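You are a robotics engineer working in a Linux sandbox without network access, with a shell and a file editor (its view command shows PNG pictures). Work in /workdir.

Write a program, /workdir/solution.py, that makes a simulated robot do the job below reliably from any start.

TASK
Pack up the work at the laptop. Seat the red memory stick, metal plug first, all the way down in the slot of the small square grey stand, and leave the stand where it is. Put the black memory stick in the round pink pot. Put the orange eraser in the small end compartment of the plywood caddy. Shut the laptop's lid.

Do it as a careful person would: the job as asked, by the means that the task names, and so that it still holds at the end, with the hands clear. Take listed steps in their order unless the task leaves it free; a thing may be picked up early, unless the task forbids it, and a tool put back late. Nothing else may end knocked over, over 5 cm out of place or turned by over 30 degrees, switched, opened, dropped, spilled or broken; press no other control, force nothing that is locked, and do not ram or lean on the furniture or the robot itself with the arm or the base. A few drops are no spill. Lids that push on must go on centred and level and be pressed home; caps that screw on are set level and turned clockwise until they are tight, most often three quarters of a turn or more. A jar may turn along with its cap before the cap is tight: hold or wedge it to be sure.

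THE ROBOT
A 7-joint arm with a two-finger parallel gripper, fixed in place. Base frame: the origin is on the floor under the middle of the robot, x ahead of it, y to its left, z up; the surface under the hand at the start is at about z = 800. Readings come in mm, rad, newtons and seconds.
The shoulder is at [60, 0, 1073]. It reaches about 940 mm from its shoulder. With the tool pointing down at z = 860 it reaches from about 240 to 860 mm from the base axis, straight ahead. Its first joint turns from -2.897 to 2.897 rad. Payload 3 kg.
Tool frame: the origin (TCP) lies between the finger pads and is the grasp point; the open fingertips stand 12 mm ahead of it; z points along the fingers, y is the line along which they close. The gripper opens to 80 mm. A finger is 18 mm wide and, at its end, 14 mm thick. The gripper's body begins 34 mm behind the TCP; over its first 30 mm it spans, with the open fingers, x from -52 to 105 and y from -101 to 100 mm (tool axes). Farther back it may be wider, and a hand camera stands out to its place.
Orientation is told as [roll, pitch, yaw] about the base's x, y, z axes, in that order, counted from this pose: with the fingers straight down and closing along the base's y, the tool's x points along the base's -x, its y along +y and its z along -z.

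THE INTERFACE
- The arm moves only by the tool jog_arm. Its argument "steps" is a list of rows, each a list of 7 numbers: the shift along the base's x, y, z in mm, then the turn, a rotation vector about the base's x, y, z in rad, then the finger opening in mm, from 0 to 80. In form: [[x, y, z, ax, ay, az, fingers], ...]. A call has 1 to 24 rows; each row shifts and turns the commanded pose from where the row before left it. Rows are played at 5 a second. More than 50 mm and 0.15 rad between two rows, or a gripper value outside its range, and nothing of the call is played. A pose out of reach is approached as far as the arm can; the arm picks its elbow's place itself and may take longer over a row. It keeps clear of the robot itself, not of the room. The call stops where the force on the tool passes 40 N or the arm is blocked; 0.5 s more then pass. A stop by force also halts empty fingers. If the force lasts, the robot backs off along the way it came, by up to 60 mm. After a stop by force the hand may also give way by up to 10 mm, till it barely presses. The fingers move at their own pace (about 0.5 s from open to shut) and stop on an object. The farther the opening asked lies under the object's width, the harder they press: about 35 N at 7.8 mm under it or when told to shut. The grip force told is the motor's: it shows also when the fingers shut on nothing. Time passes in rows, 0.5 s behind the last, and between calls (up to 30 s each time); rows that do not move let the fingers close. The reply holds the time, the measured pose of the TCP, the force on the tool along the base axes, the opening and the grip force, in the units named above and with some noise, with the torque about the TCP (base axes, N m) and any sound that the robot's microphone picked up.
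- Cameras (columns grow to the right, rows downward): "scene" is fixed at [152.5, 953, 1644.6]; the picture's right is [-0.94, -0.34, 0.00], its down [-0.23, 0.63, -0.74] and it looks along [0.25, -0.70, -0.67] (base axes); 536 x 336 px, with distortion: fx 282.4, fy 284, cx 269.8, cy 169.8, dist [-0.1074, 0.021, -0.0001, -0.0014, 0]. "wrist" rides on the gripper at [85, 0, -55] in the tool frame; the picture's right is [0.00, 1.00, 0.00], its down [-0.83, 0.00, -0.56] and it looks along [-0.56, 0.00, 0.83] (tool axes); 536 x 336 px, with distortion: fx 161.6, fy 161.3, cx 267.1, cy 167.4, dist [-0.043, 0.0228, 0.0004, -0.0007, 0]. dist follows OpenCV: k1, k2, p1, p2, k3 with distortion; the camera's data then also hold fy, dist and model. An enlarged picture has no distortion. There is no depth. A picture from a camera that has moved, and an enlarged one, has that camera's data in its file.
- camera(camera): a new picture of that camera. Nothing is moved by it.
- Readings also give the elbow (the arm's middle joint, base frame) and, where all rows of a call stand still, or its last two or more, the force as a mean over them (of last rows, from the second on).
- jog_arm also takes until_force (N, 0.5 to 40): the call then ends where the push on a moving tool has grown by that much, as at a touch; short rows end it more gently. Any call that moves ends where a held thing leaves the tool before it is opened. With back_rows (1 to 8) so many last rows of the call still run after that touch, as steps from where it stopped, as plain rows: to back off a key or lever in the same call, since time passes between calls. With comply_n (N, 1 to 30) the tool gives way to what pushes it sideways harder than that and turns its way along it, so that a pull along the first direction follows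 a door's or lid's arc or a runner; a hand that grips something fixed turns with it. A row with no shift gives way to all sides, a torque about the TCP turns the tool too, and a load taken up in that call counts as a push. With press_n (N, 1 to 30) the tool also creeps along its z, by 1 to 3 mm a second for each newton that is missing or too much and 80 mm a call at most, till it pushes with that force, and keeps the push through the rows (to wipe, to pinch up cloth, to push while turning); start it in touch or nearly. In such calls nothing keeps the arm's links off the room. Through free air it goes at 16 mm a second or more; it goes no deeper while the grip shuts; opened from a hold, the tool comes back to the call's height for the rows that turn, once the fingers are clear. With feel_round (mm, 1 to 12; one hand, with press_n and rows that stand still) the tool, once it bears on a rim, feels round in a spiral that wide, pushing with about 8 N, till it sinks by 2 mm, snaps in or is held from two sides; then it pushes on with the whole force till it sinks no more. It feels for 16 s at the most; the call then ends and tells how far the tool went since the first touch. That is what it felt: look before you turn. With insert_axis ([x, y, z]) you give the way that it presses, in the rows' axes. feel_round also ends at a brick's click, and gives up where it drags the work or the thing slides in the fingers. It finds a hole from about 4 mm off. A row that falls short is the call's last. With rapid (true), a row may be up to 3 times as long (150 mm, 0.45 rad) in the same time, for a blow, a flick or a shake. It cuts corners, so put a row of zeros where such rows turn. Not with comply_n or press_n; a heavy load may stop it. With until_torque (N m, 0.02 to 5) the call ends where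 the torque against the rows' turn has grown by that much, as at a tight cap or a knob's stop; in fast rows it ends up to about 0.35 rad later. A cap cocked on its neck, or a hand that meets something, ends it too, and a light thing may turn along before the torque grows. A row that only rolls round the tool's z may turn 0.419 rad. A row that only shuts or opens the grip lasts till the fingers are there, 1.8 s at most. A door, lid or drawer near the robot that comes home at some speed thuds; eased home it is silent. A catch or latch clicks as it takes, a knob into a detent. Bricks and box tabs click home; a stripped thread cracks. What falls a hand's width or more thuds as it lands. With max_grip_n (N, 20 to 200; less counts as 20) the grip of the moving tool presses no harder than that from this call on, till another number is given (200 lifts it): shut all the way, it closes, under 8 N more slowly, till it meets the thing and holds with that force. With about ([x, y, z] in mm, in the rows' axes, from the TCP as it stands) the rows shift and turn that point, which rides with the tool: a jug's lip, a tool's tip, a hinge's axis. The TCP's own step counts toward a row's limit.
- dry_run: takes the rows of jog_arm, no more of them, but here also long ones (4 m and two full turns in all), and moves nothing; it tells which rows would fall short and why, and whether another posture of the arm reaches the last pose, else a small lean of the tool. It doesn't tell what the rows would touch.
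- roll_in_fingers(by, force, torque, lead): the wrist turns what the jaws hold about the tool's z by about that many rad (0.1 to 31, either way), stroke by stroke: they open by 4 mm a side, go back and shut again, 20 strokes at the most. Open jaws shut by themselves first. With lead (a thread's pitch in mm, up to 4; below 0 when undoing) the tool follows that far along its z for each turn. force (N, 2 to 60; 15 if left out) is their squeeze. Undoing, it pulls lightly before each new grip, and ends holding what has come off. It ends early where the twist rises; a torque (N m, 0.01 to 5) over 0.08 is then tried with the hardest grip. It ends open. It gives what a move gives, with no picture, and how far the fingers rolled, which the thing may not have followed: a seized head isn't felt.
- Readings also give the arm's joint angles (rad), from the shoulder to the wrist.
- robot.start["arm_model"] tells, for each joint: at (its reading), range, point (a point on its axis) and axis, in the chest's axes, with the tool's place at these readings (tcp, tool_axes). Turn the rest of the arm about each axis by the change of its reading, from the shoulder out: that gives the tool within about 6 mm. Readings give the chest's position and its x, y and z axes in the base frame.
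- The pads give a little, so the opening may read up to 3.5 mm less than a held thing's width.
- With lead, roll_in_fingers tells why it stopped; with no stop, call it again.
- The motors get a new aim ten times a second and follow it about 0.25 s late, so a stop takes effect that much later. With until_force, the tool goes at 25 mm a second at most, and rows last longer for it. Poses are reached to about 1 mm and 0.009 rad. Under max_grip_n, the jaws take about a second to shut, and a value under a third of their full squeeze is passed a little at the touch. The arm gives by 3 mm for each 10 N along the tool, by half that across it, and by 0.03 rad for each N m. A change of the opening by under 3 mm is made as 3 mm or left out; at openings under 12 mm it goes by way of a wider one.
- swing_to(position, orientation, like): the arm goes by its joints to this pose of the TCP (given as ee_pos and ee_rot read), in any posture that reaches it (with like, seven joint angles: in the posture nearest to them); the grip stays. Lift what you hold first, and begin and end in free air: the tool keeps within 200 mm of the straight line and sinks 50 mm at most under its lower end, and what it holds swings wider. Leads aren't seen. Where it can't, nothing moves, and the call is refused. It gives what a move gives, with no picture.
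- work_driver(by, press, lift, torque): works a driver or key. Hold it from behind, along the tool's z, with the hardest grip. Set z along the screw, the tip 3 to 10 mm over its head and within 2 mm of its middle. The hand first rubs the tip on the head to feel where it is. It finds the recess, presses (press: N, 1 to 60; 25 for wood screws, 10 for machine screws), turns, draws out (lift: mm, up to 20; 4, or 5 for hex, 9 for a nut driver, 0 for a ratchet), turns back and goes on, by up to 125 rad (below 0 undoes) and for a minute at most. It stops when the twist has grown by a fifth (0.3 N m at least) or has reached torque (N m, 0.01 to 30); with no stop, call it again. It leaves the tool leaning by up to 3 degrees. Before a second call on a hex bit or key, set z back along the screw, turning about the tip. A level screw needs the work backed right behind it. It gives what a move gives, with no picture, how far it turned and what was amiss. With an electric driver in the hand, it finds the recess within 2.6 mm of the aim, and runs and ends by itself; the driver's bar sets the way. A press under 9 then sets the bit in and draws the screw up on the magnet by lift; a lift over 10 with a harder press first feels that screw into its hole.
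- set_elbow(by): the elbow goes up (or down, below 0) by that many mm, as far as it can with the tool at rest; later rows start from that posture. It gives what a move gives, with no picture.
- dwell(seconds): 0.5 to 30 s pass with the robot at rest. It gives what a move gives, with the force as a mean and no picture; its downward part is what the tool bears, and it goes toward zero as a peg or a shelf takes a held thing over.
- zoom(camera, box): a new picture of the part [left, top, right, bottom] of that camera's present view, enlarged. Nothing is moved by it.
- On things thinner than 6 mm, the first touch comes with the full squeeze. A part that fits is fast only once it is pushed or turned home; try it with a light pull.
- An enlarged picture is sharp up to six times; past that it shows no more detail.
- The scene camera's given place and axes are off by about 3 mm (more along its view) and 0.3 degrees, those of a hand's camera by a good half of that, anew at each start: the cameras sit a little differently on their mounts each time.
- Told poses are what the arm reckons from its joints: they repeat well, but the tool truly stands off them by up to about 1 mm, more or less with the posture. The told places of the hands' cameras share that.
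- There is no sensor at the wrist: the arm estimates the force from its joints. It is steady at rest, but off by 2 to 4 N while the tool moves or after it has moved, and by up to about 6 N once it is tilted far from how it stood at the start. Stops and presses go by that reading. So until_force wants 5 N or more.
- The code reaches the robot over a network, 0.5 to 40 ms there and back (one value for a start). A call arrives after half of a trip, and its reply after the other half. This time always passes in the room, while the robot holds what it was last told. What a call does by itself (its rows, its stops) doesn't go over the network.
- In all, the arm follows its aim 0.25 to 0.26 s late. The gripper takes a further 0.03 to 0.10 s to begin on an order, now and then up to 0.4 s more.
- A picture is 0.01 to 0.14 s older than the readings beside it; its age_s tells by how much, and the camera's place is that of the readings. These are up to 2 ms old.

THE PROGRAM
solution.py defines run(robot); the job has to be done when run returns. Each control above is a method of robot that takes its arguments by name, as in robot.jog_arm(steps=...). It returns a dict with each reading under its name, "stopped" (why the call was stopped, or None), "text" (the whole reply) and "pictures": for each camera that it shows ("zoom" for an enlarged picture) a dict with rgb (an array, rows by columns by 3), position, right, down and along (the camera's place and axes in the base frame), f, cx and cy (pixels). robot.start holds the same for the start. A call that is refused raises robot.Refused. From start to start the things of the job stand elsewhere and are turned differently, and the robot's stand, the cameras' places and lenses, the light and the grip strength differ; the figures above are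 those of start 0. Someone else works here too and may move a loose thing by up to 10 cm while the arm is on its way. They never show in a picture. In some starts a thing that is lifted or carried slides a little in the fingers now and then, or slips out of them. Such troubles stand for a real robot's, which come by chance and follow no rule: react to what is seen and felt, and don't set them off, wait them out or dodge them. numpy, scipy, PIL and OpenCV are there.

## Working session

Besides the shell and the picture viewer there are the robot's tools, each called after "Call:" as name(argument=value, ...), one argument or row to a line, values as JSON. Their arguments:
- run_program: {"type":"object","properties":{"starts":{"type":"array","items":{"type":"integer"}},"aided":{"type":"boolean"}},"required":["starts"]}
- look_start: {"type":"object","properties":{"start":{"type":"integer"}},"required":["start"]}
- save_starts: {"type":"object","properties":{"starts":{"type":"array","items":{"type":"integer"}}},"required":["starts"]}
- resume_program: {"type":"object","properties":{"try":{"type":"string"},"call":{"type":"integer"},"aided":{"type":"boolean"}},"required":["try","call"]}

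Start 0 reads:
clock: 0.0
ee_pos: [402.0, 83.7, 1172.3]
ee_rot: [0.0, 0.0, 0.002]
ft_force: [0.0, 0.0, 0.0]
wrist_torque: [0.0, 0.0, 0.0]
width: 79.9
grip_force: 0.0
joint angles: [0.199, -0.66, 0.031, 2.426, 0.019, 1.375, 0.218]
elbow: [-67.1, -23.1, 1373.2]
chest position: [-0.1, 0.0, 1073.0]
chest axes: [[1.0, -0.0002, 0.0], [0.0002, 1.0, 0.0], [0.0, 0.0, 1.0]]
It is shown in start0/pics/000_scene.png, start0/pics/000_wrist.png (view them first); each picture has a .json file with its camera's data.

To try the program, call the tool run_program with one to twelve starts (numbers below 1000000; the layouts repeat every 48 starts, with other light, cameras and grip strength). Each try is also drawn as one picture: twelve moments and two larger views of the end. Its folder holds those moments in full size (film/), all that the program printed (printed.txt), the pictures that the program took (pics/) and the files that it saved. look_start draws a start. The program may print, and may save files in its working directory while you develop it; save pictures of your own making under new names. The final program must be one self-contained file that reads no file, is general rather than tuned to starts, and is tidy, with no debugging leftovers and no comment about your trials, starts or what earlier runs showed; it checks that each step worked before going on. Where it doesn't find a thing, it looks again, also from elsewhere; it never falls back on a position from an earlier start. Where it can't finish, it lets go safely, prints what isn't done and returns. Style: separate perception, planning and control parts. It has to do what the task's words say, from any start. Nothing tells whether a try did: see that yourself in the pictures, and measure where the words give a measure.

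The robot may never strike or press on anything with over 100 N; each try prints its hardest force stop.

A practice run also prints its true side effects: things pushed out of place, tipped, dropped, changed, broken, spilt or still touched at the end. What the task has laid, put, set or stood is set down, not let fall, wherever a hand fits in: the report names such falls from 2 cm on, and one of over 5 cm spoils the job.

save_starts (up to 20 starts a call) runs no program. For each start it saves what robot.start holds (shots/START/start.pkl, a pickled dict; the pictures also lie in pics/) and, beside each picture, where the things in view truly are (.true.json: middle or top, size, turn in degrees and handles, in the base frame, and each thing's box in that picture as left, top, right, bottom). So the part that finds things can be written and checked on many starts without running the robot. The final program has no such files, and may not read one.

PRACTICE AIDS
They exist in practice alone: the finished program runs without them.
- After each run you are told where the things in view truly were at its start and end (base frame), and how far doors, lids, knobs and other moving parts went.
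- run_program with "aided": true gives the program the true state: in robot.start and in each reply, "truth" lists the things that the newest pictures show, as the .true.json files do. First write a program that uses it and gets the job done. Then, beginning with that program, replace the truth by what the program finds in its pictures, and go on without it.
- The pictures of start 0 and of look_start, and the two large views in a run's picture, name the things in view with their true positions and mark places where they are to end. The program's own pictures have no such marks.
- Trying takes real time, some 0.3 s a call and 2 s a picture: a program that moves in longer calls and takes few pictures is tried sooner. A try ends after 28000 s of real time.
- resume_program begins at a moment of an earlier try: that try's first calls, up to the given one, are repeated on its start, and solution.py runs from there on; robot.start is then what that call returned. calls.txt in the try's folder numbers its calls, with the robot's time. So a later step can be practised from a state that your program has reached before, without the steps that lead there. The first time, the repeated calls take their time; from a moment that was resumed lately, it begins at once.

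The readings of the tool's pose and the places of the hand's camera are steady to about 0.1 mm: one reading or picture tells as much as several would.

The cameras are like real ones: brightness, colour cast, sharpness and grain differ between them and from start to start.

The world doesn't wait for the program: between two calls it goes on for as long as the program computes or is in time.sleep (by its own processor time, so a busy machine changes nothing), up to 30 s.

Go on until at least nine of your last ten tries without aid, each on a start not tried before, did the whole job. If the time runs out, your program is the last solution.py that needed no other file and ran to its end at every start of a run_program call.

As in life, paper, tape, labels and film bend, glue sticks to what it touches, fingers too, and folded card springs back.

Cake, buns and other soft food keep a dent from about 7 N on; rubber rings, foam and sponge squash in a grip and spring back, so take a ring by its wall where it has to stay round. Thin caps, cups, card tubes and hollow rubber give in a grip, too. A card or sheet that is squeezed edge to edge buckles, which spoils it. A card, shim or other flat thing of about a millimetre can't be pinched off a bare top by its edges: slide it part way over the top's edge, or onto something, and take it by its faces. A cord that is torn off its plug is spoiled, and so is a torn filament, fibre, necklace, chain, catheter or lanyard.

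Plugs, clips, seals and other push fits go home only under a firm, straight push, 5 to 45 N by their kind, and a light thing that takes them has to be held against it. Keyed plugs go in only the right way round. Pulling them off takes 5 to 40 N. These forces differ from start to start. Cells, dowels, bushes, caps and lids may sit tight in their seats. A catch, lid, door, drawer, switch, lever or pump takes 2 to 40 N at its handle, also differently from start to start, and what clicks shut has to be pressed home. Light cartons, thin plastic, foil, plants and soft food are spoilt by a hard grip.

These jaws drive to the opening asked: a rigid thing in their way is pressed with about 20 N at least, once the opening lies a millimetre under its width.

```bash
cd /workdir && ls -laR . | head -50 && cat start0/pics/*.json && nproc && free -g && python3 -c "import numpy, scipy, cv2, PIL; print(numpy.__version__, scipy.__version__, cv2.__version__, PIL.__version__)"; python3 --version; pip list 2>/dev/null
```

```text
.:
total 16
drwxr-xr-x  4 agent agent 4096 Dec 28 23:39 .
drwxr-xr-x 22 root  root  4096 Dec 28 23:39 ..
drwxr-xr-x  2 agent agent 4096 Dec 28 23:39 pics
drwxr-xr-x  3 agent agent 4096 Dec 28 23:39 start0

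./pics:
total 8
drwxr-xr-x 2 agent agent 4096 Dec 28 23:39 .
drwxr-xr-x 4 agent agent 4096 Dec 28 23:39 ..

./start0:
total 12
drwxr-xr-x 3 agent agent 4096 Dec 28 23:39 .
drwxr-xr-x 4 agent agent 4096 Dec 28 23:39 ..
drwxr-xr-x 2 agent agent 4096 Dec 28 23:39 pics

./start0/pics:
total 528
drwxr-xr-x 2 agent agent   4096 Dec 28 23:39 .
drwxr-xr-x 3 agent agent   4096 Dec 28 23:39 ..
-rw-r--r-- 1 agent agent    276 Jan  1  1970 000_scene.json
-rw-r--r-- 1 agent agent 271525 Jan  1  1970 000_scene.png
-rw-r--r-- 1 agent agent    270 Jan  1  1970 000_wrist.json
-rw-r--r-- 1 agent agent 247873 Jan  1  1970 000_wrist.png
{"position": [152.5, 953.0, 1644.6], "right": [-0.9416, -0.3366, 0.0], "down": [-0.2268, 0.6346, -0.7388], "along": [0.2487, -0.6957, -0.6739], "f": 282.4, "cx": 269.8, "cy": 169.8, "fy": 284.0, "dist": [-0.1074, 0.021, -0.0001, -0.0014, 0], "model": "radial", "age_s": 0.032}{"position": [316.3, 83.4, 1227.3], "right": [-0.0028, 1.0, -0.001], "down": [0.8268, 0.0029, 0.5624], "along": [0.5624, 0.0007, -0.8268], "f": 161.6, "cx": 267.1, "cy": 167.4, "fy": 161.3, "dist": [-0.043, 0.0228, 0.0004, -0.0007, 0], "model": "radial", "age_s": 0.027}2
               total        used        free      shared  buff/cache   available
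Mem:               3           0           3           0           0           3
Swap:              0           0           0
2.3.5 1.16.1 4.12.0 12.3.0
Python 3.13.15
```

View /workdir/start0/pics/000_scene.png

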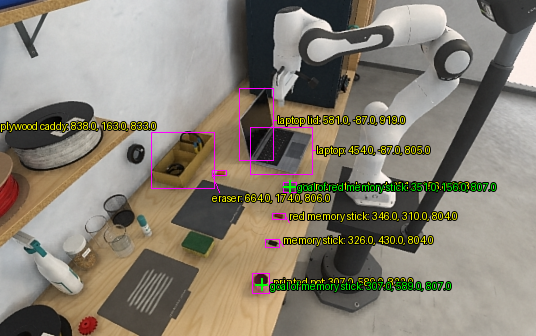

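View /workdir/start0/pics/000_wrist.png

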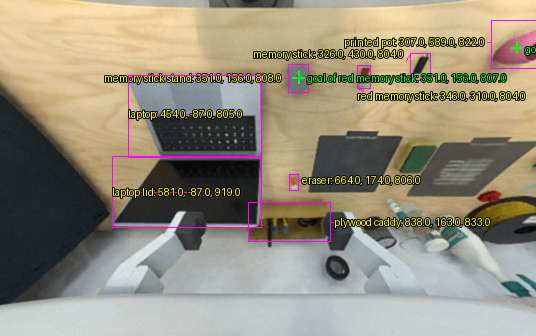

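Call:
save_starts(
  starts=[0,1,2,3,4,5,6,7,8,9,10,11,12,13,14,15,16,17,18,19],
)

```text
shots/0: start.pkl, pics/000_scene.true.json, pics/000_wrist.true.json
shots/1: start.pkl, pics/000_scene.true.json, pics/000_wrist.true.json
shots/2: start.pkl, pics/000_scene.true.json, pics/000_wrist.true.json
shots/3: start.pkl, pics/000_scene.true.json, pics/000_wrist.true.json
shots/4: start.pkl, pics/000_scene.true.json, pics/000_wrist.true.json
shots/5: start.pkl, pics/000_scene.true.json, pics/000_wrist.true.json
shots/6: start.pkl, pics/000_scene.true.json, pics/000_wrist.true.json
shots/7: start.pkl, pics/000_scene.true.json, pics/000_wrist.true.json
shots/8: start.pkl, pics/000_scene.true.json, pics/000_wrist.true.json
shots/9: start.pkl, pics/000_scene.true.json, pics/000_wrist.true.json
shots/10: start.pkl, pics/000_scene.true.json, pics/000_wrist.true.json
shots/11: start.pkl, pics/000_scene.true.json, pics/000_wrist.true.json
shots/12: start.pkl, pics/000_scene.true.json, pics/000_wrist.true.json
shots/13: start.pkl, pics/000_scene.true.json, pics/000_wrist.true.json
shots/14: start.pkl, pics/000_scene.true.json, pics/000_wrist.true.json
shots/15: start.pkl, pics/000_scene.true.json, pics/000_wrist.true.json
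shots/16: start.pkl, pics/000_scene.true.json, pics/000_wrist.true.json
shots/17: start.pkl, pics/000_scene.true.json, pics/000_wrist.true.json
shots/18: start.pkl, pics/000_scene.true.json, pics/000_wrist.true.json
shots/19: start.pkl, pics/000_scene.true.json, pics/000_wrist.true.json
```

```bash
cd /workdir && ls -R shots/0 && cat shots/0/pics/000_scene.true.json && echo && cat shots/0/pics/000_wrist.true.json && python3 -c "
import pickle
s=pickle.load(open('shots/0/start.pkl','rb'))
for k,v in s.items():
    if k=='pictures':
        for c,p in v.items():
            print(c,{a:(b if a!='rgb' else b.shape) for a,b in p.items()})
    else: print(k,repr(v))
"
```

```text
shots/0:
pics
start.pkl

shots/0/pics:
000_scene.json
000_scene.png
000_scene.true.json
000_wrist.json
000_wrist.png
000_wrist.true.json
{"time_s": 0.0, "things": [{"name": "red memory stick", "centre": [346.0, 310.0, 804.0], "size": [16.0, 8.0, 50.0], "yaw": -90.0, "tilt": 90, "foot_top_z": [800.0, 808.0], "box": [272, 213, 285, 219]}, {"name": "memory stick stand", "centre": [351.0, 156.0, 808.0], "size": [50.0, 40.0, 16.0], "yaw": 12.0, "tilt": 0, "foot_top_z": [800.0, 816.0], "box": [283, 182, 296, 192]}, {"name": "memory stick", "centre": [326.0, 430.0, 804.0], "size": [16.0, 8.0, 50.0], "yaw": -90.0, "tilt": 90, "foot_top_z": [800.0, 808.0], "box": [265, 239, 279, 247]}, {"name": "printed pot", "centre": [307.0, 589.0, 822.0], "size": [54.0, 54.0, 45.0], "yaw": -47.0, "tilt": 0, "foot_top_z": [800.0, 845.0], "box": [252, 273, 269, 293]}, {"name": "eraser", "centre": [664.0, 174.0, 806.0], "size": [62.0, 22.0, 12.0], "yaw": 13.0, "tilt": 0, "foot_top_z": [800.0, 812.0], "box": [212, 170, 226, 175]}, {"name": "plywood caddy", "centre": [838.0, 163.0, 833.0], "size": [300.0, 137.0, 66.0], "yaw":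 -88.0, "tilt": 0, "foot_top_z": [800.0, 866.0], "box": [151, 132, 214, 188]}, {"name": "laptop lid", "centre": [581.0, -87.0, 919.0], "handles": [[600.0, -87.0, 1026.0]], "moves": "turns", "axis": [0.0, 1.0, 0.0], "pivot": [562.0, -87.0, 812.0], "now": 100.0, "shut_open": [0.0, 125.0], "box": [239, 88, 273, 160]}, {"name": "laptop", "centre": [454.0, -87.0, 805.0], "size": [310.0, 218.0, 10.0], "yaw": -90.0, "tilt": 0, "foot_top_z": [800.0, 810.0], "box": [250, 127, 312, 174]}]}
{"time_s": 0.0, "things": [{"name": "red memory stick", "centre": [346.0, 310.0, 804.0], "size": [16.0, 8.0, 50.0], "yaw": -90.0, "tilt": 90, "foot_top_z": [800.0, 808.0], "box": [357, 65, 370, 88]}, {"name": "memory stick stand", "centre": [351.0, 156.0, 808.0], "size": [50.0, 40.0, 16.0], "yaw": 12.0, "tilt": 0, "foot_top_z": [800.0, 816.0], "box": [288, 64, 308, 92]}, {"name": "memory stick", "centre": [326.0, 430.0, 804.0], "size": [16.0, 8.0, 50.0], "yaw": -90.0, "tilt": 90, "foot_top_z": [800.0, 808.0], "box": [410, 53, 430, 80]}, {"name": "printed pot", "centre": [307.0, 589.0, 822.0], "size": [54.0, 54.0, 45.0], "yaw": -47.0, "tilt": 0, "foot_top_z": [800.0, 845.0], "box": [491, 20, 582, 68]}, {"name": "eraser", "centre": [664.0, 174.0, 806.0], "size": [62.0, 22.0, 12.0], "yaw": 13.0, "tilt": 0, "foot_top_z": [800.0, 812.0], "box": [289, 174, 298, 190]}, {"name": "plywood caddy", "centre": [838.0, 163.0, 833.0], "size": [300.0, 137.0, 66.0], "yaw": -88.0, "tilt": 0, "foot_top_z": [800.0, 866.0], "box": [248, 202, 330, 241]}, {"name": "laptop lid", "centre": [581.0, -87.0, 919.0], "handles": [[600.0, -87.0, 1026.0]], "moves": "turns", "axis": [0.0, 1.0, 0.0], "pivot": [562.0, -87.0, 812.0], "now": 100.0, "shut_open": [0.0, 125.0], "box": [112, 156, 261, 227]}, {"name": "laptop", "centre":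 [454.0, -87.0, 805.0], "size": [310.0, 218.0, 10.0], "yaw": -90.0, "tilt": 0, "foot_top_z": [800.0, 810.0], "box": [128, 75, 261, 157]}]}stopped None
text 'clock: 0.0\nee_pos: [402.0, 83.7, 1172.3]\nee_rot: [0.0, 0.0, 0.002]\nft_force: [0.0, 0.0, 0.0]\nwrist_torque: [0.0, 0.0, 0.0]\nwidth: 79.9\ngrip_force: 0.0\njoint angles: [0.199, -0.66, 0.031, 2.426, 0.019, 1.375, 0.218]\nelbow: [-67.1, -23.1, 1373.2]\nchest position: [-0.1, 0.0, 1073.0]\nchest axes: [[1.0, -0.0002, 0.0], [0.0002, 1.0, 0.0], [0.0, 0.0, 1.0]]'
clock 0.0
ee_pos [402.0, 83.7, 1172.3]
ee_rot [0.0, 0.0, 0.002]
ft_force [0.0, 0.0, 0.0]
wrist_torque [0.0, 0.0, 0.0]
width 79.9
grip_force 0.0
joint angles [0.199, -0.66, 0.031, 2.426, 0.019, 1.375, 0.218]
elbow [-67.1, -23.1, 1373.2]
chest position [-0.1, 0.0, 1073.0]
chest axes [[1.0, -0.0002, 0.0], [0.0002, 1.0, 0.0], [0.0, 0.0, 1.0]]
scene {'position': array([ 152.5,  953. , 1644.6]), 'right': array([-0.9416, -0.3366,  0.    ]), 'down': array([-0.2268,  0.6346, -0.7388]), 'along': array([ 0.2487, -0.6957, -0.6739]), 'f': 282.4, 'cx': 269.8, 'cy': 169.8, 'fy': 284.0, 'dist': array([-1.074e-01,  2.100e-02, -1.000e-04, -1.400e-03,  0.000e+00]), 'model': 'radial', 'age_s': 0.032, 'rgb': (336, 536, 3)}
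wrist {'position': array([ 316.3,   83.4, 1227.3]), 'right': array([-0.0028,  1.    , -0.001 ]), 'down': array([0.8268, 0.0029, 0.5624]), 'along': array([ 5.624e-01,  7.000e-04, -8.268e-01]), 'f': 161.6, 'cx': 267.1, 'cy': 167.4, 'fy': 161.3, 'dist': array([-0.043 ,  0.0228,  0.0004, -0.0007,  0.    ]), 'model': 'radial', 'age_s': 0.027, 'rgb': (336, 536, 3)}
arm_model {'at': [0.19879, -0.66043, 0.03211, 2.42653, 0.01937, 1.37567, 0.21817], 'range': [[-2.86234, 2.86234], [-1.72788, 1.72788], [-2.86234, 2.86234], [0.10472, 3.03687], [-2.86234, 2.86234], [-0.57596, 3.12414], [-3.64774, 2.07694]], 'point': [[60.0, 0.0, 0.0], [60.0, 0.0, 0.0], [-130.0, -38.3, 249.6], [-66.7, -22.8, 300.1], [316.1, 64.6, 306.4], [316.1, 64.6, 306.4], [402.0, 83.8, 199.4]], 'axis': [[0.0, 0.0, 1.0], [-0.1976, 0.9803, 0.0], [-0.6013, -0.1212, 0.7898], [-0.2223, 0.9748, -0.0197], [0.9572, 0.2144, -0.1943], [-0.2187, 0.9758, -0.0007], [-0.0003, -0.0007, -1.0]], 'slides': [False, False, False, False, False, False, False], 'tcp': [402.0, 83.7, 99.4], 'tool_axes': [[-1.0, -0.0023, 0.0003], [-0.0023, 1.0, -0.0007], [-0.0003, -0.0007, -1.0]]}
```

Call:
save_starts(
  starts=[20,21,22,23,24,25,26,27,28,29,30,31,32,33,34,35,36,37,38,39],
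)

```text
shots/20: start.pkl, pics/000_scene.true.json, pics/000_wrist.true.json
shots/21: start.pkl, pics/000_scene.true.json, pics/000_wrist.true.json
shots/22: start.pkl, pics/000_scene.true.json, pics/000_wrist.true.json
shots/23: start.pkl, pics/000_scene.true.json, pics/000_wrist.true.json
shots/24: start.pkl, pics/000_scene.true.json, pics/000_wrist.true.json
shots/25: start.pkl, pics/000_scene.true.json, pics/000_wrist.true.json
shots/26: start.pkl, pics/000_scene.true.json, pics/000_wrist.true.json
shots/27: start.pkl, pics/000_scene.true.json, pics/000_wrist.true.json
shots/28: start.pkl, pics/000_scene.true.json, pics/000_wrist.true.json
shots/29: start.pkl, pics/000_scene.true.json, pics/000_wrist.true.json
shots/30: start.pkl, pics/000_scene.true.json, pics/000_wrist.true.json
shots/31: start.pkl, pics/000_scene.true.json, pics/000_wrist.true.json
shots/32: start.pkl, pics/000_scene.true.json, pics/000_wrist.true.json
shots/33: start.pkl, pics/000_scene.true.json, pics/000_wrist.true.json
shots/34: start.pkl, pics/000_scene.true.json, pics/000_wrist.true.json
shots/35: start.pkl, pics/000_scene.true.json, pics/000_wrist.true.json
shots/36: start.pkl, pics/000_scene.true.json, pics/000_wrist.true.json
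shots/37: start.pkl, pics/000_scene.true.json, pics/000_wrist.true.json
shots/38: start.pkl, pics/000_scene.true.json, pics/000_wrist.true.json
shots/39: start.pkl, pics/000_scene.true.json, pics/000_wrist.true.json
```

```bash
cd /workdir && mkdir -p dev view && cat > dev/tab.py <<'E'
import pickle,json,glob
for i in range(40):
    s=pickle.load(open(f'shots/{i}/start.pkl','rb'))
    th={}
    for c in ('scene','wrist'):
        for t in json.load(open(f'shots/{i}/pics/000_{c}.true.json'))['things']:
            th[t['name']]=t
    print(i,s['ee_pos'],s['ee_rot'],s['chest position'],s['pictures']['scene']['position'], round(s['pictures']['scene']['f']), round(s['pictures']['wrist']['f']))
    for n,t in th.items():
        print('    ',n,{k:v for k,v in t.items() if k not in('name','box','moves','shut_open')})
E
python3 dev/tab.py | head -130
```

```text
0 [402.0, 83.7, 1172.3] [0.0, 0.0, 0.002] [-0.1, 0.0, 1073.0] [ 152.5  953.  1644.6] 282 162
     red memory stick {'centre': [346.0, 310.0, 804.0], 'size': [16.0, 8.0, 50.0], 'yaw': -90.0, 'tilt': 90, 'foot_top_z': [800.0, 808.0]}
     memory stick stand {'centre': [351.0, 156.0, 808.0], 'size': [50.0, 40.0, 16.0], 'yaw': 12.0, 'tilt': 0, 'foot_top_z': [800.0, 816.0]}
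     memory stick {'centre': [326.0, 430.0, 804.0], 'size': [16.0, 8.0, 50.0], 'yaw': -90.0, 'tilt': 90, 'foot_top_z': [800.0, 808.0]}
     printed pot {'centre': [307.0, 589.0, 822.0], 'size': [54.0, 54.0, 45.0], 'yaw': -47.0, 'tilt': 0, 'foot_top_z': [800.0, 845.0]}
     eraser {'centre': [664.0, 174.0, 806.0], 'size': [62.0, 22.0, 12.0], 'yaw': 13.0, 'tilt': 0, 'foot_top_z': [800.0, 812.0]}
     plywood caddy {'centre': [838.0, 163.0, 833.0], 'size': [300.0, 137.0, 66.0], 'yaw': -88.0, 'tilt': 0, 'foot_top_z': [800.0, 866.0]}
     laptop lid {'centre': [581.0, -87.0, 919.0], 'handles': [[600.0, -87.0, 1026.0]], 'axis': [0.0, 1.0, 0.0], 'pivot': [562.0, -87.0, 812.0], 'now': 100.0}
     laptop {'centre': [454.0, -87.0, 805.0], 'size': [310.0, 218.0, 10.0], 'yaw': -90.0, 'tilt': 0, 'foot_top_z': [800.0, 810.0]}
1 [192.1, 405.0, 1233.7] [0.0, 0.0, 0.0] [0.1, -0.1, 1073.1] [ 740.5 -347.5 1698. ] 350 162
     red memory stick {'centre': [238.0, 252.0, 804.0], 'size': [16.0, 8.0, 50.0], 'yaw': -45.0, 'tilt': 90, 'foot_top_z': [800.0, 808.0]}
     memory stick stand {'centre': [518.0, 274.0, 808.0], 'size': [50.0, 40.0, 16.0], 'yaw': 126.0, 'tilt': 0, 'foot_top_z': [800.0, 816.0]}
     memory stick {'centre': [138.0, 323.0, 804.0], 'size': [16.0, 8.0, 50.0], 'yaw': -45.0, 'tilt': 90, 'foot_top_z': [800.0, 808.0]}
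     printed pot {'centre': [249.0, 342.0, 822.0], 'size': [54.0, 54.0, 45.0], 'yaw': -142.0, 'tilt': 0, 'foot_top_z': [800.0, 845.0]}
     eraser {'centre': [539.0, 376.0, 806.0], 'size': [62.0, 22.0, 12.0], 'yaw': -152.0, 'tilt': 0, 'foot_top_z': [800.0, 812.0]}
     plywood caddy {'centre': [617.0, 618.0, 833.0], 'size': [300.0, 137.0, 66.0], 'yaw': -45.0, 'tilt': 0, 'foot_top_z': [800.0, 866.0]}
     laptop lid {'centre': [684.0, 138.0, 919.0], 'handles': [[698.0, 152.0, 1026.0]], 'axis': [-0.71, 0.71, 0.0], 'pivot': [671.0, 125.0, 812.0], 'now': 100.0}
     full white filament spool {'centre': [353.0, 806.0, 1273.0], 'size': [200.0, 200.0, 66.0], 'yaw': -45.0, 'tilt': 0, 'foot_top_z': [1240.0, 1306.0]}
     sponge {'centre': [233.0, 559.0, 816.0], 'corners': [[286.0, 569.0, 829.0], [244.0, 612.0, 803.0], [180.0, 548.0, 803.0], [223.0, 506.0, 803.0]], 'top_z': 832.0}
2 [436.6, 207.8, 1244.5] [0.0, 0.0, 0.0] [0.1, -0.1, 1072.9] [1012.3 -229.7 1622.5] 384 162
     red memory stick {'centre': [308.0, 181.0, 804.0], 'size': [16.0, 8.0, 50.0], 'yaw': -45.0, 'tilt': 90, 'foot_top_z': [800.0, 808.0]}
     memory stick stand {'centre': [462.0, 178.0, 808.0], 'size': [50.0, 40.0, 16.0], 'yaw': 170.0, 'tilt': 0, 'foot_top_z': [800.0, 816.0]}
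     memory stick {'centre': [209.0, 252.0, 804.0], 'size': [16.0, 8.0, 50.0], 'yaw': -45.0, 'tilt': 90, 'foot_top_z': [800.0, 808.0]}
     printed pot {'centre': [25.0, 419.0, 822.0], 'size': [54.0, 54.0, 45.0], 'yaw': 68.0, 'tilt': 0, 'foot_top_z': [800.0, 845.0]}
     eraser {'centre': [596.0, 449.0, 806.0], 'size': [62.0, 22.0, 12.0], 'yaw': -55.0, 'tilt': 0, 'foot_top_z': [800.0, 812.0]}
     plywood caddy {'centre': [759.0, 470.0, 833.0], 'size': [300.0, 137.0, 66.0], 'yaw': 134.0, 'tilt': 0, 'foot_top_z': [800.0, 866.0]}
     laptop lid {'centre': [755.0, 67.0, 919.0], 'handles': [[769.0, 81.0, 1026.0]], 'axis': [-0.71, 0.71, 0.0], 'pivot': [742.0, 54.0, 812.0], 'now': 100.0}
3 [365.0, 362.7, 1159.4] [0.0, 0.0, 0.0] [-0.0, 0.0, 1072.9] [ 823.8 -165.2 1790.3] 402 162
     red memory stick {'centre': [273.0, 216.0, 804.0], 'size': [16.0, 8.0, 50.0], 'yaw': -45.0, 'tilt': 90, 'foot_top_z': [800.0, 808.0]}
     memory stick stand {'centre': [350.0, 23.0, 808.0], 'size': [50.0, 40.0, 16.0], 'yaw': 117.0, 'tilt': 0, 'foot_top_z': [800.0, 816.0]}
     memory stick {'centre': [174.0, 287.0, 804.0], 'size': [16.0, 8.0, 50.0], 'yaw': -45.0, 'tilt': 90, 'foot_top_z': [800.0, 808.0]}
     printed pot {'centre': [84.0, 339.0, 822.0], 'size': [54.0, 54.0, 45.0], 'yaw': 49.0, 'tilt': 0, 'foot_top_z': [800.0, 845.0]}
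     eraser {'centre': [607.0, 444.0, 806.0], 'size': [62.0, 22.0, 12.0], 'yaw': -52.0, 'tilt': 0, 'foot_top_z': [800.0, 812.0]}
     plywood caddy {'centre': [653.0, 583.0, 833.0], 'size': [300.0, 137.0, 66.0], 'yaw': -45.0, 'tilt': 0, 'foot_top_z': [800.0, 866.0]}
     laptop lid {'centre': [720.0, 103.0, 919.0], 'handles': [[733.0, 116.0, 1026.0]], 'axis': [-0.71, 0.71, 0.0], 'pivot': [706.0, 89.0, 812.0], 'now': 100.0}
     clean print sheet {'centre': [419.0, 427.0, 801.0], 'size': [245.0, 234.0, 2.0], 'yaw': -45.0, 'tilt': 0, 'foot_top_z': [800.0, 802.0]}
     sponge {'centre': [268.0, 523.0, 816.0], 'corners': [[321.0, 534.0, 829.0], [279.0, 576.0, 803.0], [216.0, 513.0, 803.0], [258.0, 471.0, 803.0]], 'top_z': 832.0}
     pliers handle {'centre': [626.0, 529.0, 876.0], 'axis': [-0.71, -0.71, 0.0], 'pivot': [635.0, 520.0, 840.0], 'now': 0.0}
     small pliers {'centre': [642.0, 514.0, 860.0], 'size': [33.0, 12.0, 113.0], 'yaw': -45.0, 'tilt': 0, 'foot_top_z': [804.0, 917.0]}
     glue stick {'centre': [396.0, 679.0, 848.0], 'size': [25.0, 24.0, 97.0], 'yaw': -45.0, 'tilt': 0, 'foot_top_z': [800.0, 897.0]}
4 [389.7, -3.3, 1254.7] [0.0, 0.0, 0.0] [0.1, 0.0, 1073.2] [ 833.2 -198.9 1758.6] 390 162
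     red memory stick {'centre': [308.0, 181.0, 804.0], 'size': [16.0, 8.0, 50.0], 'yaw': -45.0, 'tilt': 90, 'foot_top_z': [800.0, 808.0]}
     memory stick stand {'centre': [480.0, 134.0, 808.0], 'size': [50.0, 40.0, 16.0], 'yaw': -167.0, 'tilt': 0, 'foot_top_z': [800.0, 816.0]}
     memory stick {'centre': [209.0, 252.0, 804.0], 'size': [16.0, 8.0, 50.0], 'yaw': -45.0, 'tilt': 90, 'foot_top_z': [800.0, 808.0]}
     printed pot {'centre': [153.0, 445.0, 822.0], 'size': [54.0, 54.0, 45.0], 'yaw': -38.0, 'tilt': 0, 'foot_top_z': [800.0, 845.0]}
     eraser {'centre': [721.0, 361.0, 806.0], 'size': [62.0, 22.0, 12.0], 'yaw': -27.0, 'tilt': 0, 'foot_top_z': [800.0, 812.0]}
     plywood caddy {'centre': [688.0, 547.0, 833.0], 'size': [300.0, 137.0, 66.0], 'yaw': -45.0, 'tilt': 0, 'foot_top_z': [800.0, 866.0]}
     laptop lid {'centre': [755.0, 67.0, 919.0], 'handles': [[769.0, 81.0, 1026.0]], 'axis': [-0.71, 0.71, 0.0], 'pivot': [742.0, 54.0, 812.0], 'now': 100.0}
5 [404.0, 334.8, 1210.6] [0.0, 0.0, 0.0] [0.1, -0.0, 1072.9] [ 418.5 -403.5 1705.3] 363 162
     red memory stick {'centre': [308.0, 181.0, 804.0], 'size': [16.0, 8.0, 50.0], 'yaw': -45.0, 'tilt': 90, 'foot_top_z': [800.0, 808.0]}
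     memory stick stand {'centre': [328.0, 315.0, 808.0], 'size': [50.0, 40.0, 16.0], 'yaw': -138.0, 'tilt': 0, 'foot_top_z': [800.0, 816.0]}
     memory stick {'centre': [209.0, 252.0, 804.0], 'size': [16.0, 8.0, 50.0], 'yaw': -45.0, 'tilt': 90, 'foot_top_z': [800.0, 808.0]}
     printed pot {'centre': [151.0, 492.0, 822.0], 'size': [54.0, 54.0, 45.0], 'yaw': -121.0, 'tilt': 0, 'foot_top_z': [800.0, 845.0]}
     eraser {'centre': [547.0, 175.0, 806.0], 'size': [62.0, 22.0, 12.0], 'yaw': 82.0, 'tilt': 0, 'foot_top_z': [800.0, 812.0]}
     plywood caddy {'centre': [688.0, 547.0, 833.0], 'size': [300.0, 137.0, 66.0], 'yaw': -45.0, 'tilt': 0, 'foot_top_z': [800.0, 866.0]}
     laptop lid {'centre': [755.0, 67.0, 919.0], 'handles': [[769.0, 81.0, 1026.0]], 'axis': [-0.71, 0.71, 0.0], 'pivot': [742.0, 54.0, 812.0], 'now': 100.0}
     clean print sheet {'centre': [455.0, 391.0, 801.0], 'size': [245.0, 234.0, 2.0], 'yaw': -45.0, 'tilt': 0, 'foot_top_z': [800.0, 802.0]}
     sponge {'centre': [304.0, 488.0, 816.0], 'corners': [[357.0, 498.0, 829.0], [315.0, 541.0, 803.0], [251.0, 477.0, 803.0], [294.0, 435.0, 803.0]], 'top_z': 832.0}
6 [368.2, 394.5, 1200.1] [0.0, 0.0, 0.0] [-0.0, 0.1, 1073.1] [ 348.1 -455.3 1630.9] 358 162
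     red memory stick {'centre': [273.0, 216.0, 804.0], 'size': [16.0, 8.0, 50.0], 'yaw': -45.0, 'tilt': 90, 'foot_top_z': [800.0, 808.0]}
     memory stick stand {'centre': [589.0, 346.0, 808.0], 'size': [50.0, 40.0, 16.0], 'yaw': -81.0, 'tilt': 0, 'foot_top_z': [800.0, 816.0]}
     memory stick {'centre': [174.0, 287.0, 804.0], 'size': [16.0, 8.0, 50.0], 'yaw': -45.0, 'tilt': 90, 'foot_top_z': [800.0, 808.0]}
     printed pot {'centre': [59.0, 588.0, 822.0], 'size': [54.0, 54.0, 45.0], 'yaw': -85.0, 'tilt': 0, 'foot_top_z': [800.0, 845.0]}
     eraser {'centre': [479.0, 278.0, 806.0], 'size': [62.0, 22.0, 12.0], 'yaw': -141.0, 'tilt': 0, 'foot_top_z': [800.0, 812.0]}
     plywood caddy {'centre': [680.0, 477.0, 833.0], 'size': [300.0, 137.0, 66.0], 'yaw': 138.0, 'tilt': 0, 'foot_top_z': [800.0, 866.0]}
     laptop lid {'centre': [720.0, 102.0, 919.0], 'handles': [[733.0, 116.0, 1026.0]], 'axis': [-0.71, 0.71, 0.0], 'pivot': [706.0, 89.0, 812.0], 'now': 100.0}
     clean print sheet {'centre': [419.0, 426.0, 801.0], 'size': [245.0, 234.0, 2.0], 'yaw': -45.0, 'tilt': 0, 'foot_top_z': [800.0, 802.0]}
     sponge {'centre': [269.0, 523.0, 816.0], 'corners': [[322.0, 534.0, 829.0], [279.0, 576.0, 803.0], [216.0, 513.0, 803.0], [258.0, 470.0, 803.0]], 'top_z': 832.0}
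     coiled usb lead {'centre': [628.0, 523.0, 866.0], 'size': [123.0, 123.0, 15.0], 'yaw': -130.0, 'tilt': 90, 'foot_top_z': [804.0, 927.0]}
7 [451.2, -44.7, 1188.5] [0.0, 0.0, 0.0] [-0.1, -0.0, 1073.2] [-355.6  778.4 1667.6] 288 162
     red memory stick {'centre': [238.0, 322.0, 804.0], 'size': [16.0, 8.0, 50.0], 'yaw': -45.0, 'tilt': 90, 'foot_top_z': [800.0, 808.0]}
     memory stick stand {'centre': [259.0, 202.0, 808.0], 'size': [50.0, 40.0, 16.0], 'yaw': 163.0, 'tilt': 0, 'foot_top_z': [800.0, 816.0]}
     memory stick {'centre': [139.0, 393.0, 804.0], 'size': [16.0, 8.0, 50.0], 'yaw': -45.0, 'tilt': 90, 'foot_top_z': [800.0, 808.0]}
     printed pot {'centre': [35.0, 629.0, 822.0], 'size': [54.0, 54.0, 45.0], 'yaw': 161.0, 'tilt': 0, 'foot_top_z': [800.0, 845.0]}
     eraser {'centre': [613.0, 462.0, 806.0], 'size': [62.0, 22.0, 12.0], 'yaw': -75.0, 'tilt': 0, 'foot_top_z': [800.0, 812.0]}
     plywood caddy {'centre': [618.0, 688.0, 833.0], 'size': [300.0, 137.0, 66.0], 'yaw': -45.0, 'tilt': 0, 'foot_top_z': [800.0, 866.0]}
     laptop lid {'centre': [684.0, 209.0, 919.0], 'handles': [[698.0, 222.0, 1026.0]], 'axis': [-0.71, 0.71, 0.0], 'pivot': [671.0, 195.0, 812.0], 'now': 100.0}
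     laptop {'centre': [595.0, 119.0, 805.0], 'size': [310.0, 218.0, 10.0], 'yaw': -45.0, 'tilt': 0, 'foot_top_z': [800.0, 810.0]}
8 [101.5, 497.6, 1183.5] [0.0, 0.0, 0.0] [0.1, 0.1, 1072.8] [ 561.  -243.8 1762.9] 326 162
     red memory stick {'centre': [237.0, 323.0, 804.0], 'size': [16.0, 8.0, 50.0], 'yaw': -45.0, 'tilt': 90, 'foot_top_z': [800.0, 808.0]}
     memory stick stand {'centre': [291.0, 248.0, 808.0], 'size': [50.0, 40.0, 16.0], 'yaw': 135.0, 'tilt': 0, 'foot_top_z': [800.0, 816.0]}
     memory stick {'centre': [138.0, 393.0, 804.0], 'size': [16.0, 8.0, 50.0], 'yaw': -45.0, 'tilt': 90, 'foot_top_z': [800.0, 808.0]}
     printed pot {'centre': [75.0, 618.0, 822.0], 'size': [54.0, 54.0, 45.0], 'yaw': 15.0, 'tilt': 0, 'foot_top_z': [800.0, 845.0]}
     eraser {'centre': [614.0, 492.0, 806.0], 'size': [62.0, 22.0, 12.0], 'yaw': -5.0, 'tilt': 0, 'foot_top_z': [800.0, 812.0]}
     plywood caddy {'centre': [617.0, 689.0, 833.0], 'size': [300.0, 137.0, 66.0], 'yaw': -45.0, 'tilt': 0, 'foot_top_z': [800.0, 866.0]}
     laptop lid {'centre': [684.0, 209.0, 919.0], 'handles': [[698.0, 222.0, 1026.0]], 'axis': [-0.71, 0.71, 0.0], 'pivot': [671.0, 195.0, 812.0], 'now': 100.0}
     sponge {'centre': [233.0, 629.0, 816.0], 'corners': [[286.0, 640.0, 829.0], [244.0, 682.0, 803.0], [180.0, 619.0, 803.0], [223.0, 577.0, 803.0]], 'top_z': 832.0}
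9 [509.0, 137.4, 1179.6] [0.0, 0.0, 0.0] [0.0, -0.2, 1073.0] [ 862.4 -310.8 1687.7] 375 162
     red memory stick {'centre': [344.0, 146.0, 804.0], 'size': [16.0, 8.0, 50.0], 'yaw': -45.0, 'tilt': 90, 'foot_top_z': [800.0, 808.0]}
     memory stick stand {'centre': [452.0, 161.0, 808.0], 'size': [50.0, 40.0, 16.0], 'yaw': -66.0, 'tilt': 0, 'foot_top_z': [800.0, 816.0]}
     memory stick {'centre': [245.0, 216.0, 804.0], 'size': [16.0, 8.0, 50.0], 'yaw': -45.0, 'tilt': 90, 'foot_top_z': [800.0, 808.0]}
     printed pot {'centre': [49.0, 408.0, 822.0], 'size': [54.0, 54.0, 45.0], 'yaw': 95.0, 'tilt': 0, 'foot_top_z': [800.0, 845.0]}
     eraser {'centre': [504.0, 70.0, 806.0], 'size': [62.0, 22.0, 12.0], 'yaw': 148.0, 'tilt': 0, 'foot_top_z': [800.0, 812.0]}
     plywood caddy {'centre': [724.0, 512.0, 833.0], 'size': [300.0, 137.0, 66.0], 'yaw': -45.0, 'tilt': 0, 'foot_top_z': [800.0, 866.0]}
     laptop lid {'centre': [790.0, 32.0, 919.0], 'handles': [[804.0, 45.0, 1026.0]], 'axis': [-0.71, 0.71, 0.0], 'pivot': [777.0, 18.0, 812.0], 'now': 100.0}
     clean print sheet {'centre': [490.0, 356.0, 801.0], 'size': [245.0, 234.0, 2.0], 'yaw': -45.0, 'tilt': 0, 'foot_top_z': [800.0, 802.0]}
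10 [401.3, 86.6, 1198.5] [0.0, 0.0, -0.002] [0.0, 0.1, 1073.0] [ 451.6 -529.  1599.1] 413 162
     red memory stick {'centre': [379.0, 181.0, 804.0], 'size': [16.0, 8.0, 50.0], 'yaw': -45.0, 'tilt': 90, 'foot_top_z': [800.0, 808.0]}
     memory stick stand {'centre': [423.0, 13.0, 808.0], 'size': [50.0, 40.0, 16.0], 'yaw': -80.0, 'tilt': 0, 'foot_top_z': [800.0, 816.0]}
     memory stick {'centre': [280.0, 252.0, 804.0], 'size': [16.0, 8.0, 50.0], 'yaw': -45.0, 'tilt': 90, 'foot_top_z': [800.0, 808.0]}
     printed pot {'centre': [228.0, 334.0, 822.0], 'size': [54.0, 54.0, 45.0], 'yaw': -138.0, 'tilt': 0, 'foot_top_z': [800.0, 845.0]}
     eraser {'centre': [689.0, 315.0, 806.0], 'size': [62.0, 22.0, 12.0], 'yaw': -153.0, 'tilt': 0, 'foot_top_z': [800.0, 812.0]}
     plywood caddy {'centre': [730.0, 494.0, 833.0], 'size': [300.0, 137.0, 66.0], 'yaw': -43.0, 'tilt': 0, 'foot_top_z': [800.0, 866.0]}
     laptop lid {'centre': [826.0, 67.0, 919.0], 'handles': [[839.0, 81.0, 1026.0]], 'axis': [-0.71, 0.71, 0.0], 'pivot': [812.0, 54.0, 812.0], 'now': 100.0}
11 [461.6, -110.5, 1213.3] [0.0, 0.0, 0.0] [0.0, 0.0, 1073.1] [ 257.9 -787.6 2088.8] 413 162
     red memory stick {'centre': [346.0, 10.0, 804.0], 'size': [16.0, 8.0, 50.0], 'yaw': -90.0, 'tilt': 90, 'foot_top_z': [800.0, 808.0]}
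     memory stick stand {'centre': [293.0, -173.0, 808.0], 'size': [50.0, 40.0, 16.0], 'yaw': -77.0, 'tilt': 0, 'foot_top_z': [800.0, 816.0]}
     memory stick {'centre': [326.0, 130.0, 804.0], 'size': [16.0, 8.0, 50.0], 'yaw': -90.0, 'tilt': 90, 'foot_top_z': [800.0, 808.0]}
     printed pot {'centre': [329.0, 424.0, 822.0], 'size': [54.0, 54.0, 45.0], 'yaw': -108.0, 'tilt': 0, 'foot_top_z': [800.0, 845.0]}
     eraser {'centre': [518.0, -167.0, 806.0], 'size': [62.0, 22.0, 12.0], 'yaw': 131.0, 'tilt': 0, 'foot_top_z': [800.0, 812.0]}
     plywood caddy {'centre': [789.0, -199.0, 833.0], 'size': [300.0, 137.0, 66.0], 'yaw': -2.0, 'tilt': 0, 'foot_top_z': [800.0, 866.0]}
     laptop lid {'centre': [581.0, -386.0, 919.0], 'handles': [[600.0, -386.0, 1026.0]], 'axis': [0.0, 1.0, 0.0], 'pivot': [562.0, -386.0, 812.0], 'now': 100.0}
12 [384.8, 146.2, 1182.2] [0.0, 0.0, 0.0] [-0.2, 0.0, 1072.9] [ 875.9  -57.8 1731.4] 413 162
     red memory stick {'centre': [238.0, 393.0, 804.0], 'size': [16.0, 8.0, 50.0], 'yaw': -45.0, 'tilt': 90, 'foot_top_z': [800.0, 808.0]}
     memory stick stand {'centre': [315.0, 186.0, 808.0], 'size': [50.0, 40.0, 16.0], 'yaw': 59.0, 'tilt': 0, 'foot_top_z': [800.0, 816.0]}
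     memory stick {'centre': [139.0, 464.0, 804.0], 'size': [16.0, 8.0, 50.0], 'yaw': -45.0, 'tilt': 90, 'foot_top_z': [800.0, 808.0]}
     printed pot {'centre': [255.0, 508.0, 822.0], 'size': [54.0, 54.0, 45.0], 'yaw': 44.0, 'tilt': 0, 'foot_top_z': [800.0, 845.0]}
     eraser {'centre': [524.0, 501.0, 806.0], 'size': [62.0, 22.0, 12.0], 'yaw': 88.0, 'tilt': 0, 'foot_top_z': [800.0, 812.0]}
     plywood caddy {'centre': [601.0, 690.0, 833.0], 'size': [300.0, 137.0, 66.0], 'yaw': 146.0, 'tilt': 0, 'foot_top_z': [800.0, 866.0]}
     laptop lid {'centre': [684.0, 279.0, 919.0], 'handles': [[698.0, 293.0, 1026.0]], 'axis': [-0.71, 0.71, 0.0], 'pivot': [671.0, 266.0, 812.0], 'now': 100.0}
     laptop {'centre': [595.0, 189.0, 805.0], 'size': [310.0, 218.0, 10.0], 'yaw': -45.0, 'tilt': 0, 'foot_top_z': [800.0, 810.0]}
13 [459.9, -92.9, 1170.3] [0.0, 0.0, -0.002] [0.1, 0.1, 1073.0] [  16.6  624.6 1691.4] 290 162
     red memory stick {'centre': [346.0, 210.0, 804.0], 'size': [16.0, 8.0, 50.0], 'yaw': -90.0, 'tilt': 90, 'foot_top_z': [800.0, 808.0]}
     memory stick stand {'centre': [397.0, 117.0, 808.0], 'size': [50.0, 40.0, 16.0], 'yaw': -149.0, 'tilt': 0, 'foot_top_z': [800.0, 816.0]}
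     memory stick {'centre': [326.0, 330.0, 804.0], 'size': [16.0, 8.0, 50.0], 'yaw': -90.0, 'tilt': 90, 'foot_top_z': [800.0, 808.0]}
     printed pot {'centre': [289.0, 392.0, 822.0], 'size': [54.0, 54.0, 45.0], 'yaw': -177.0, 'tilt': 0, 'foot_top_z': [800.0, 845.0]}
     eraser {'centre': [777.0, -6.0, 806.0], 'size': [62.0, 22.0, 12.0], 'yaw': -73.0, 'tilt': 0, 'foot_top_z': [800.0, 812.0]}
     plywood caddy {'centre': [874.0, 200.0, 833.0], 'size': [300.0, 137.0, 66.0], 'yaw': -90.0, 'tilt': 0, 'foot_top_z': [800.0, 866.0]}
     laptop lid {'centre': [581.0, -187.0, 919.0], 'handles': [[600.0, -187.0, 1026.0]], 'axis': [0.0, 1.0, 0.0], 'pivot': [562.0, -187.0, 812.0], 'now': 100.0}
     laptop {'centre': [454.0, -187.0, 805.0], 'size': [310.0, 218.0, 10.0], 'yaw': -90.0, 'tilt': 0, 'foot_top_z': [800.0, 810.0]}Traceback (most recent call last):
  File "/workdir/dev/tab.py", line 10, in <module>
    print('    ',n,{k:v for k,v in t.items() if k not in('name','box','moves','shut_open')})
    ~~~~~^^^^^^^^^^^^^^^^^^^^^^^^^^^^^^^^^^^^^^^^^^^^^^^^^^^^^^^^^^^^^^^^^^^^^^^^^^^^^^^^^^^
BrokenPipeError: [Errno 32] Broken pipe
```

```bash
cd /workdir && cat > dev/mont.py <<'E'
import pickle,sys,numpy as np,cv2
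def mont(ims,cols):
    h=max(i.shape[0] for i in ims);w=max(i.shape[1] for i in ims)
    rows=(len(ims)+cols-1)//cols
    M=np.zeros((rows*h,cols*w,3),np.uint8)
    for k,i in enumerate(ims):
        M[k//cols*h:k//cols*h+i.shape[0],k%cols*w:k%cols*w+i.shape[1]]=i
    return M
if __name__=='__main__':
  for c in ('scene','wrist'):
    for b in range(0,40,12):
        ims=[]
        for i in range(b,min(b+12,40)):
            s=pickle.load(open(f'shots/{i}/start.pkl','rb'))
            im=s['pictures'][c]['rgb'][:,:,::-1].copy()
            cv2.putText(im,str(i),(5,20),0,0.7,(0,255,255),2)
            ims.append(im)
        cv2.imwrite(f'view/{c}_{b}.png',mont(ims,3))
E
python3 dev/mont.py
```

```text
(no output)
```

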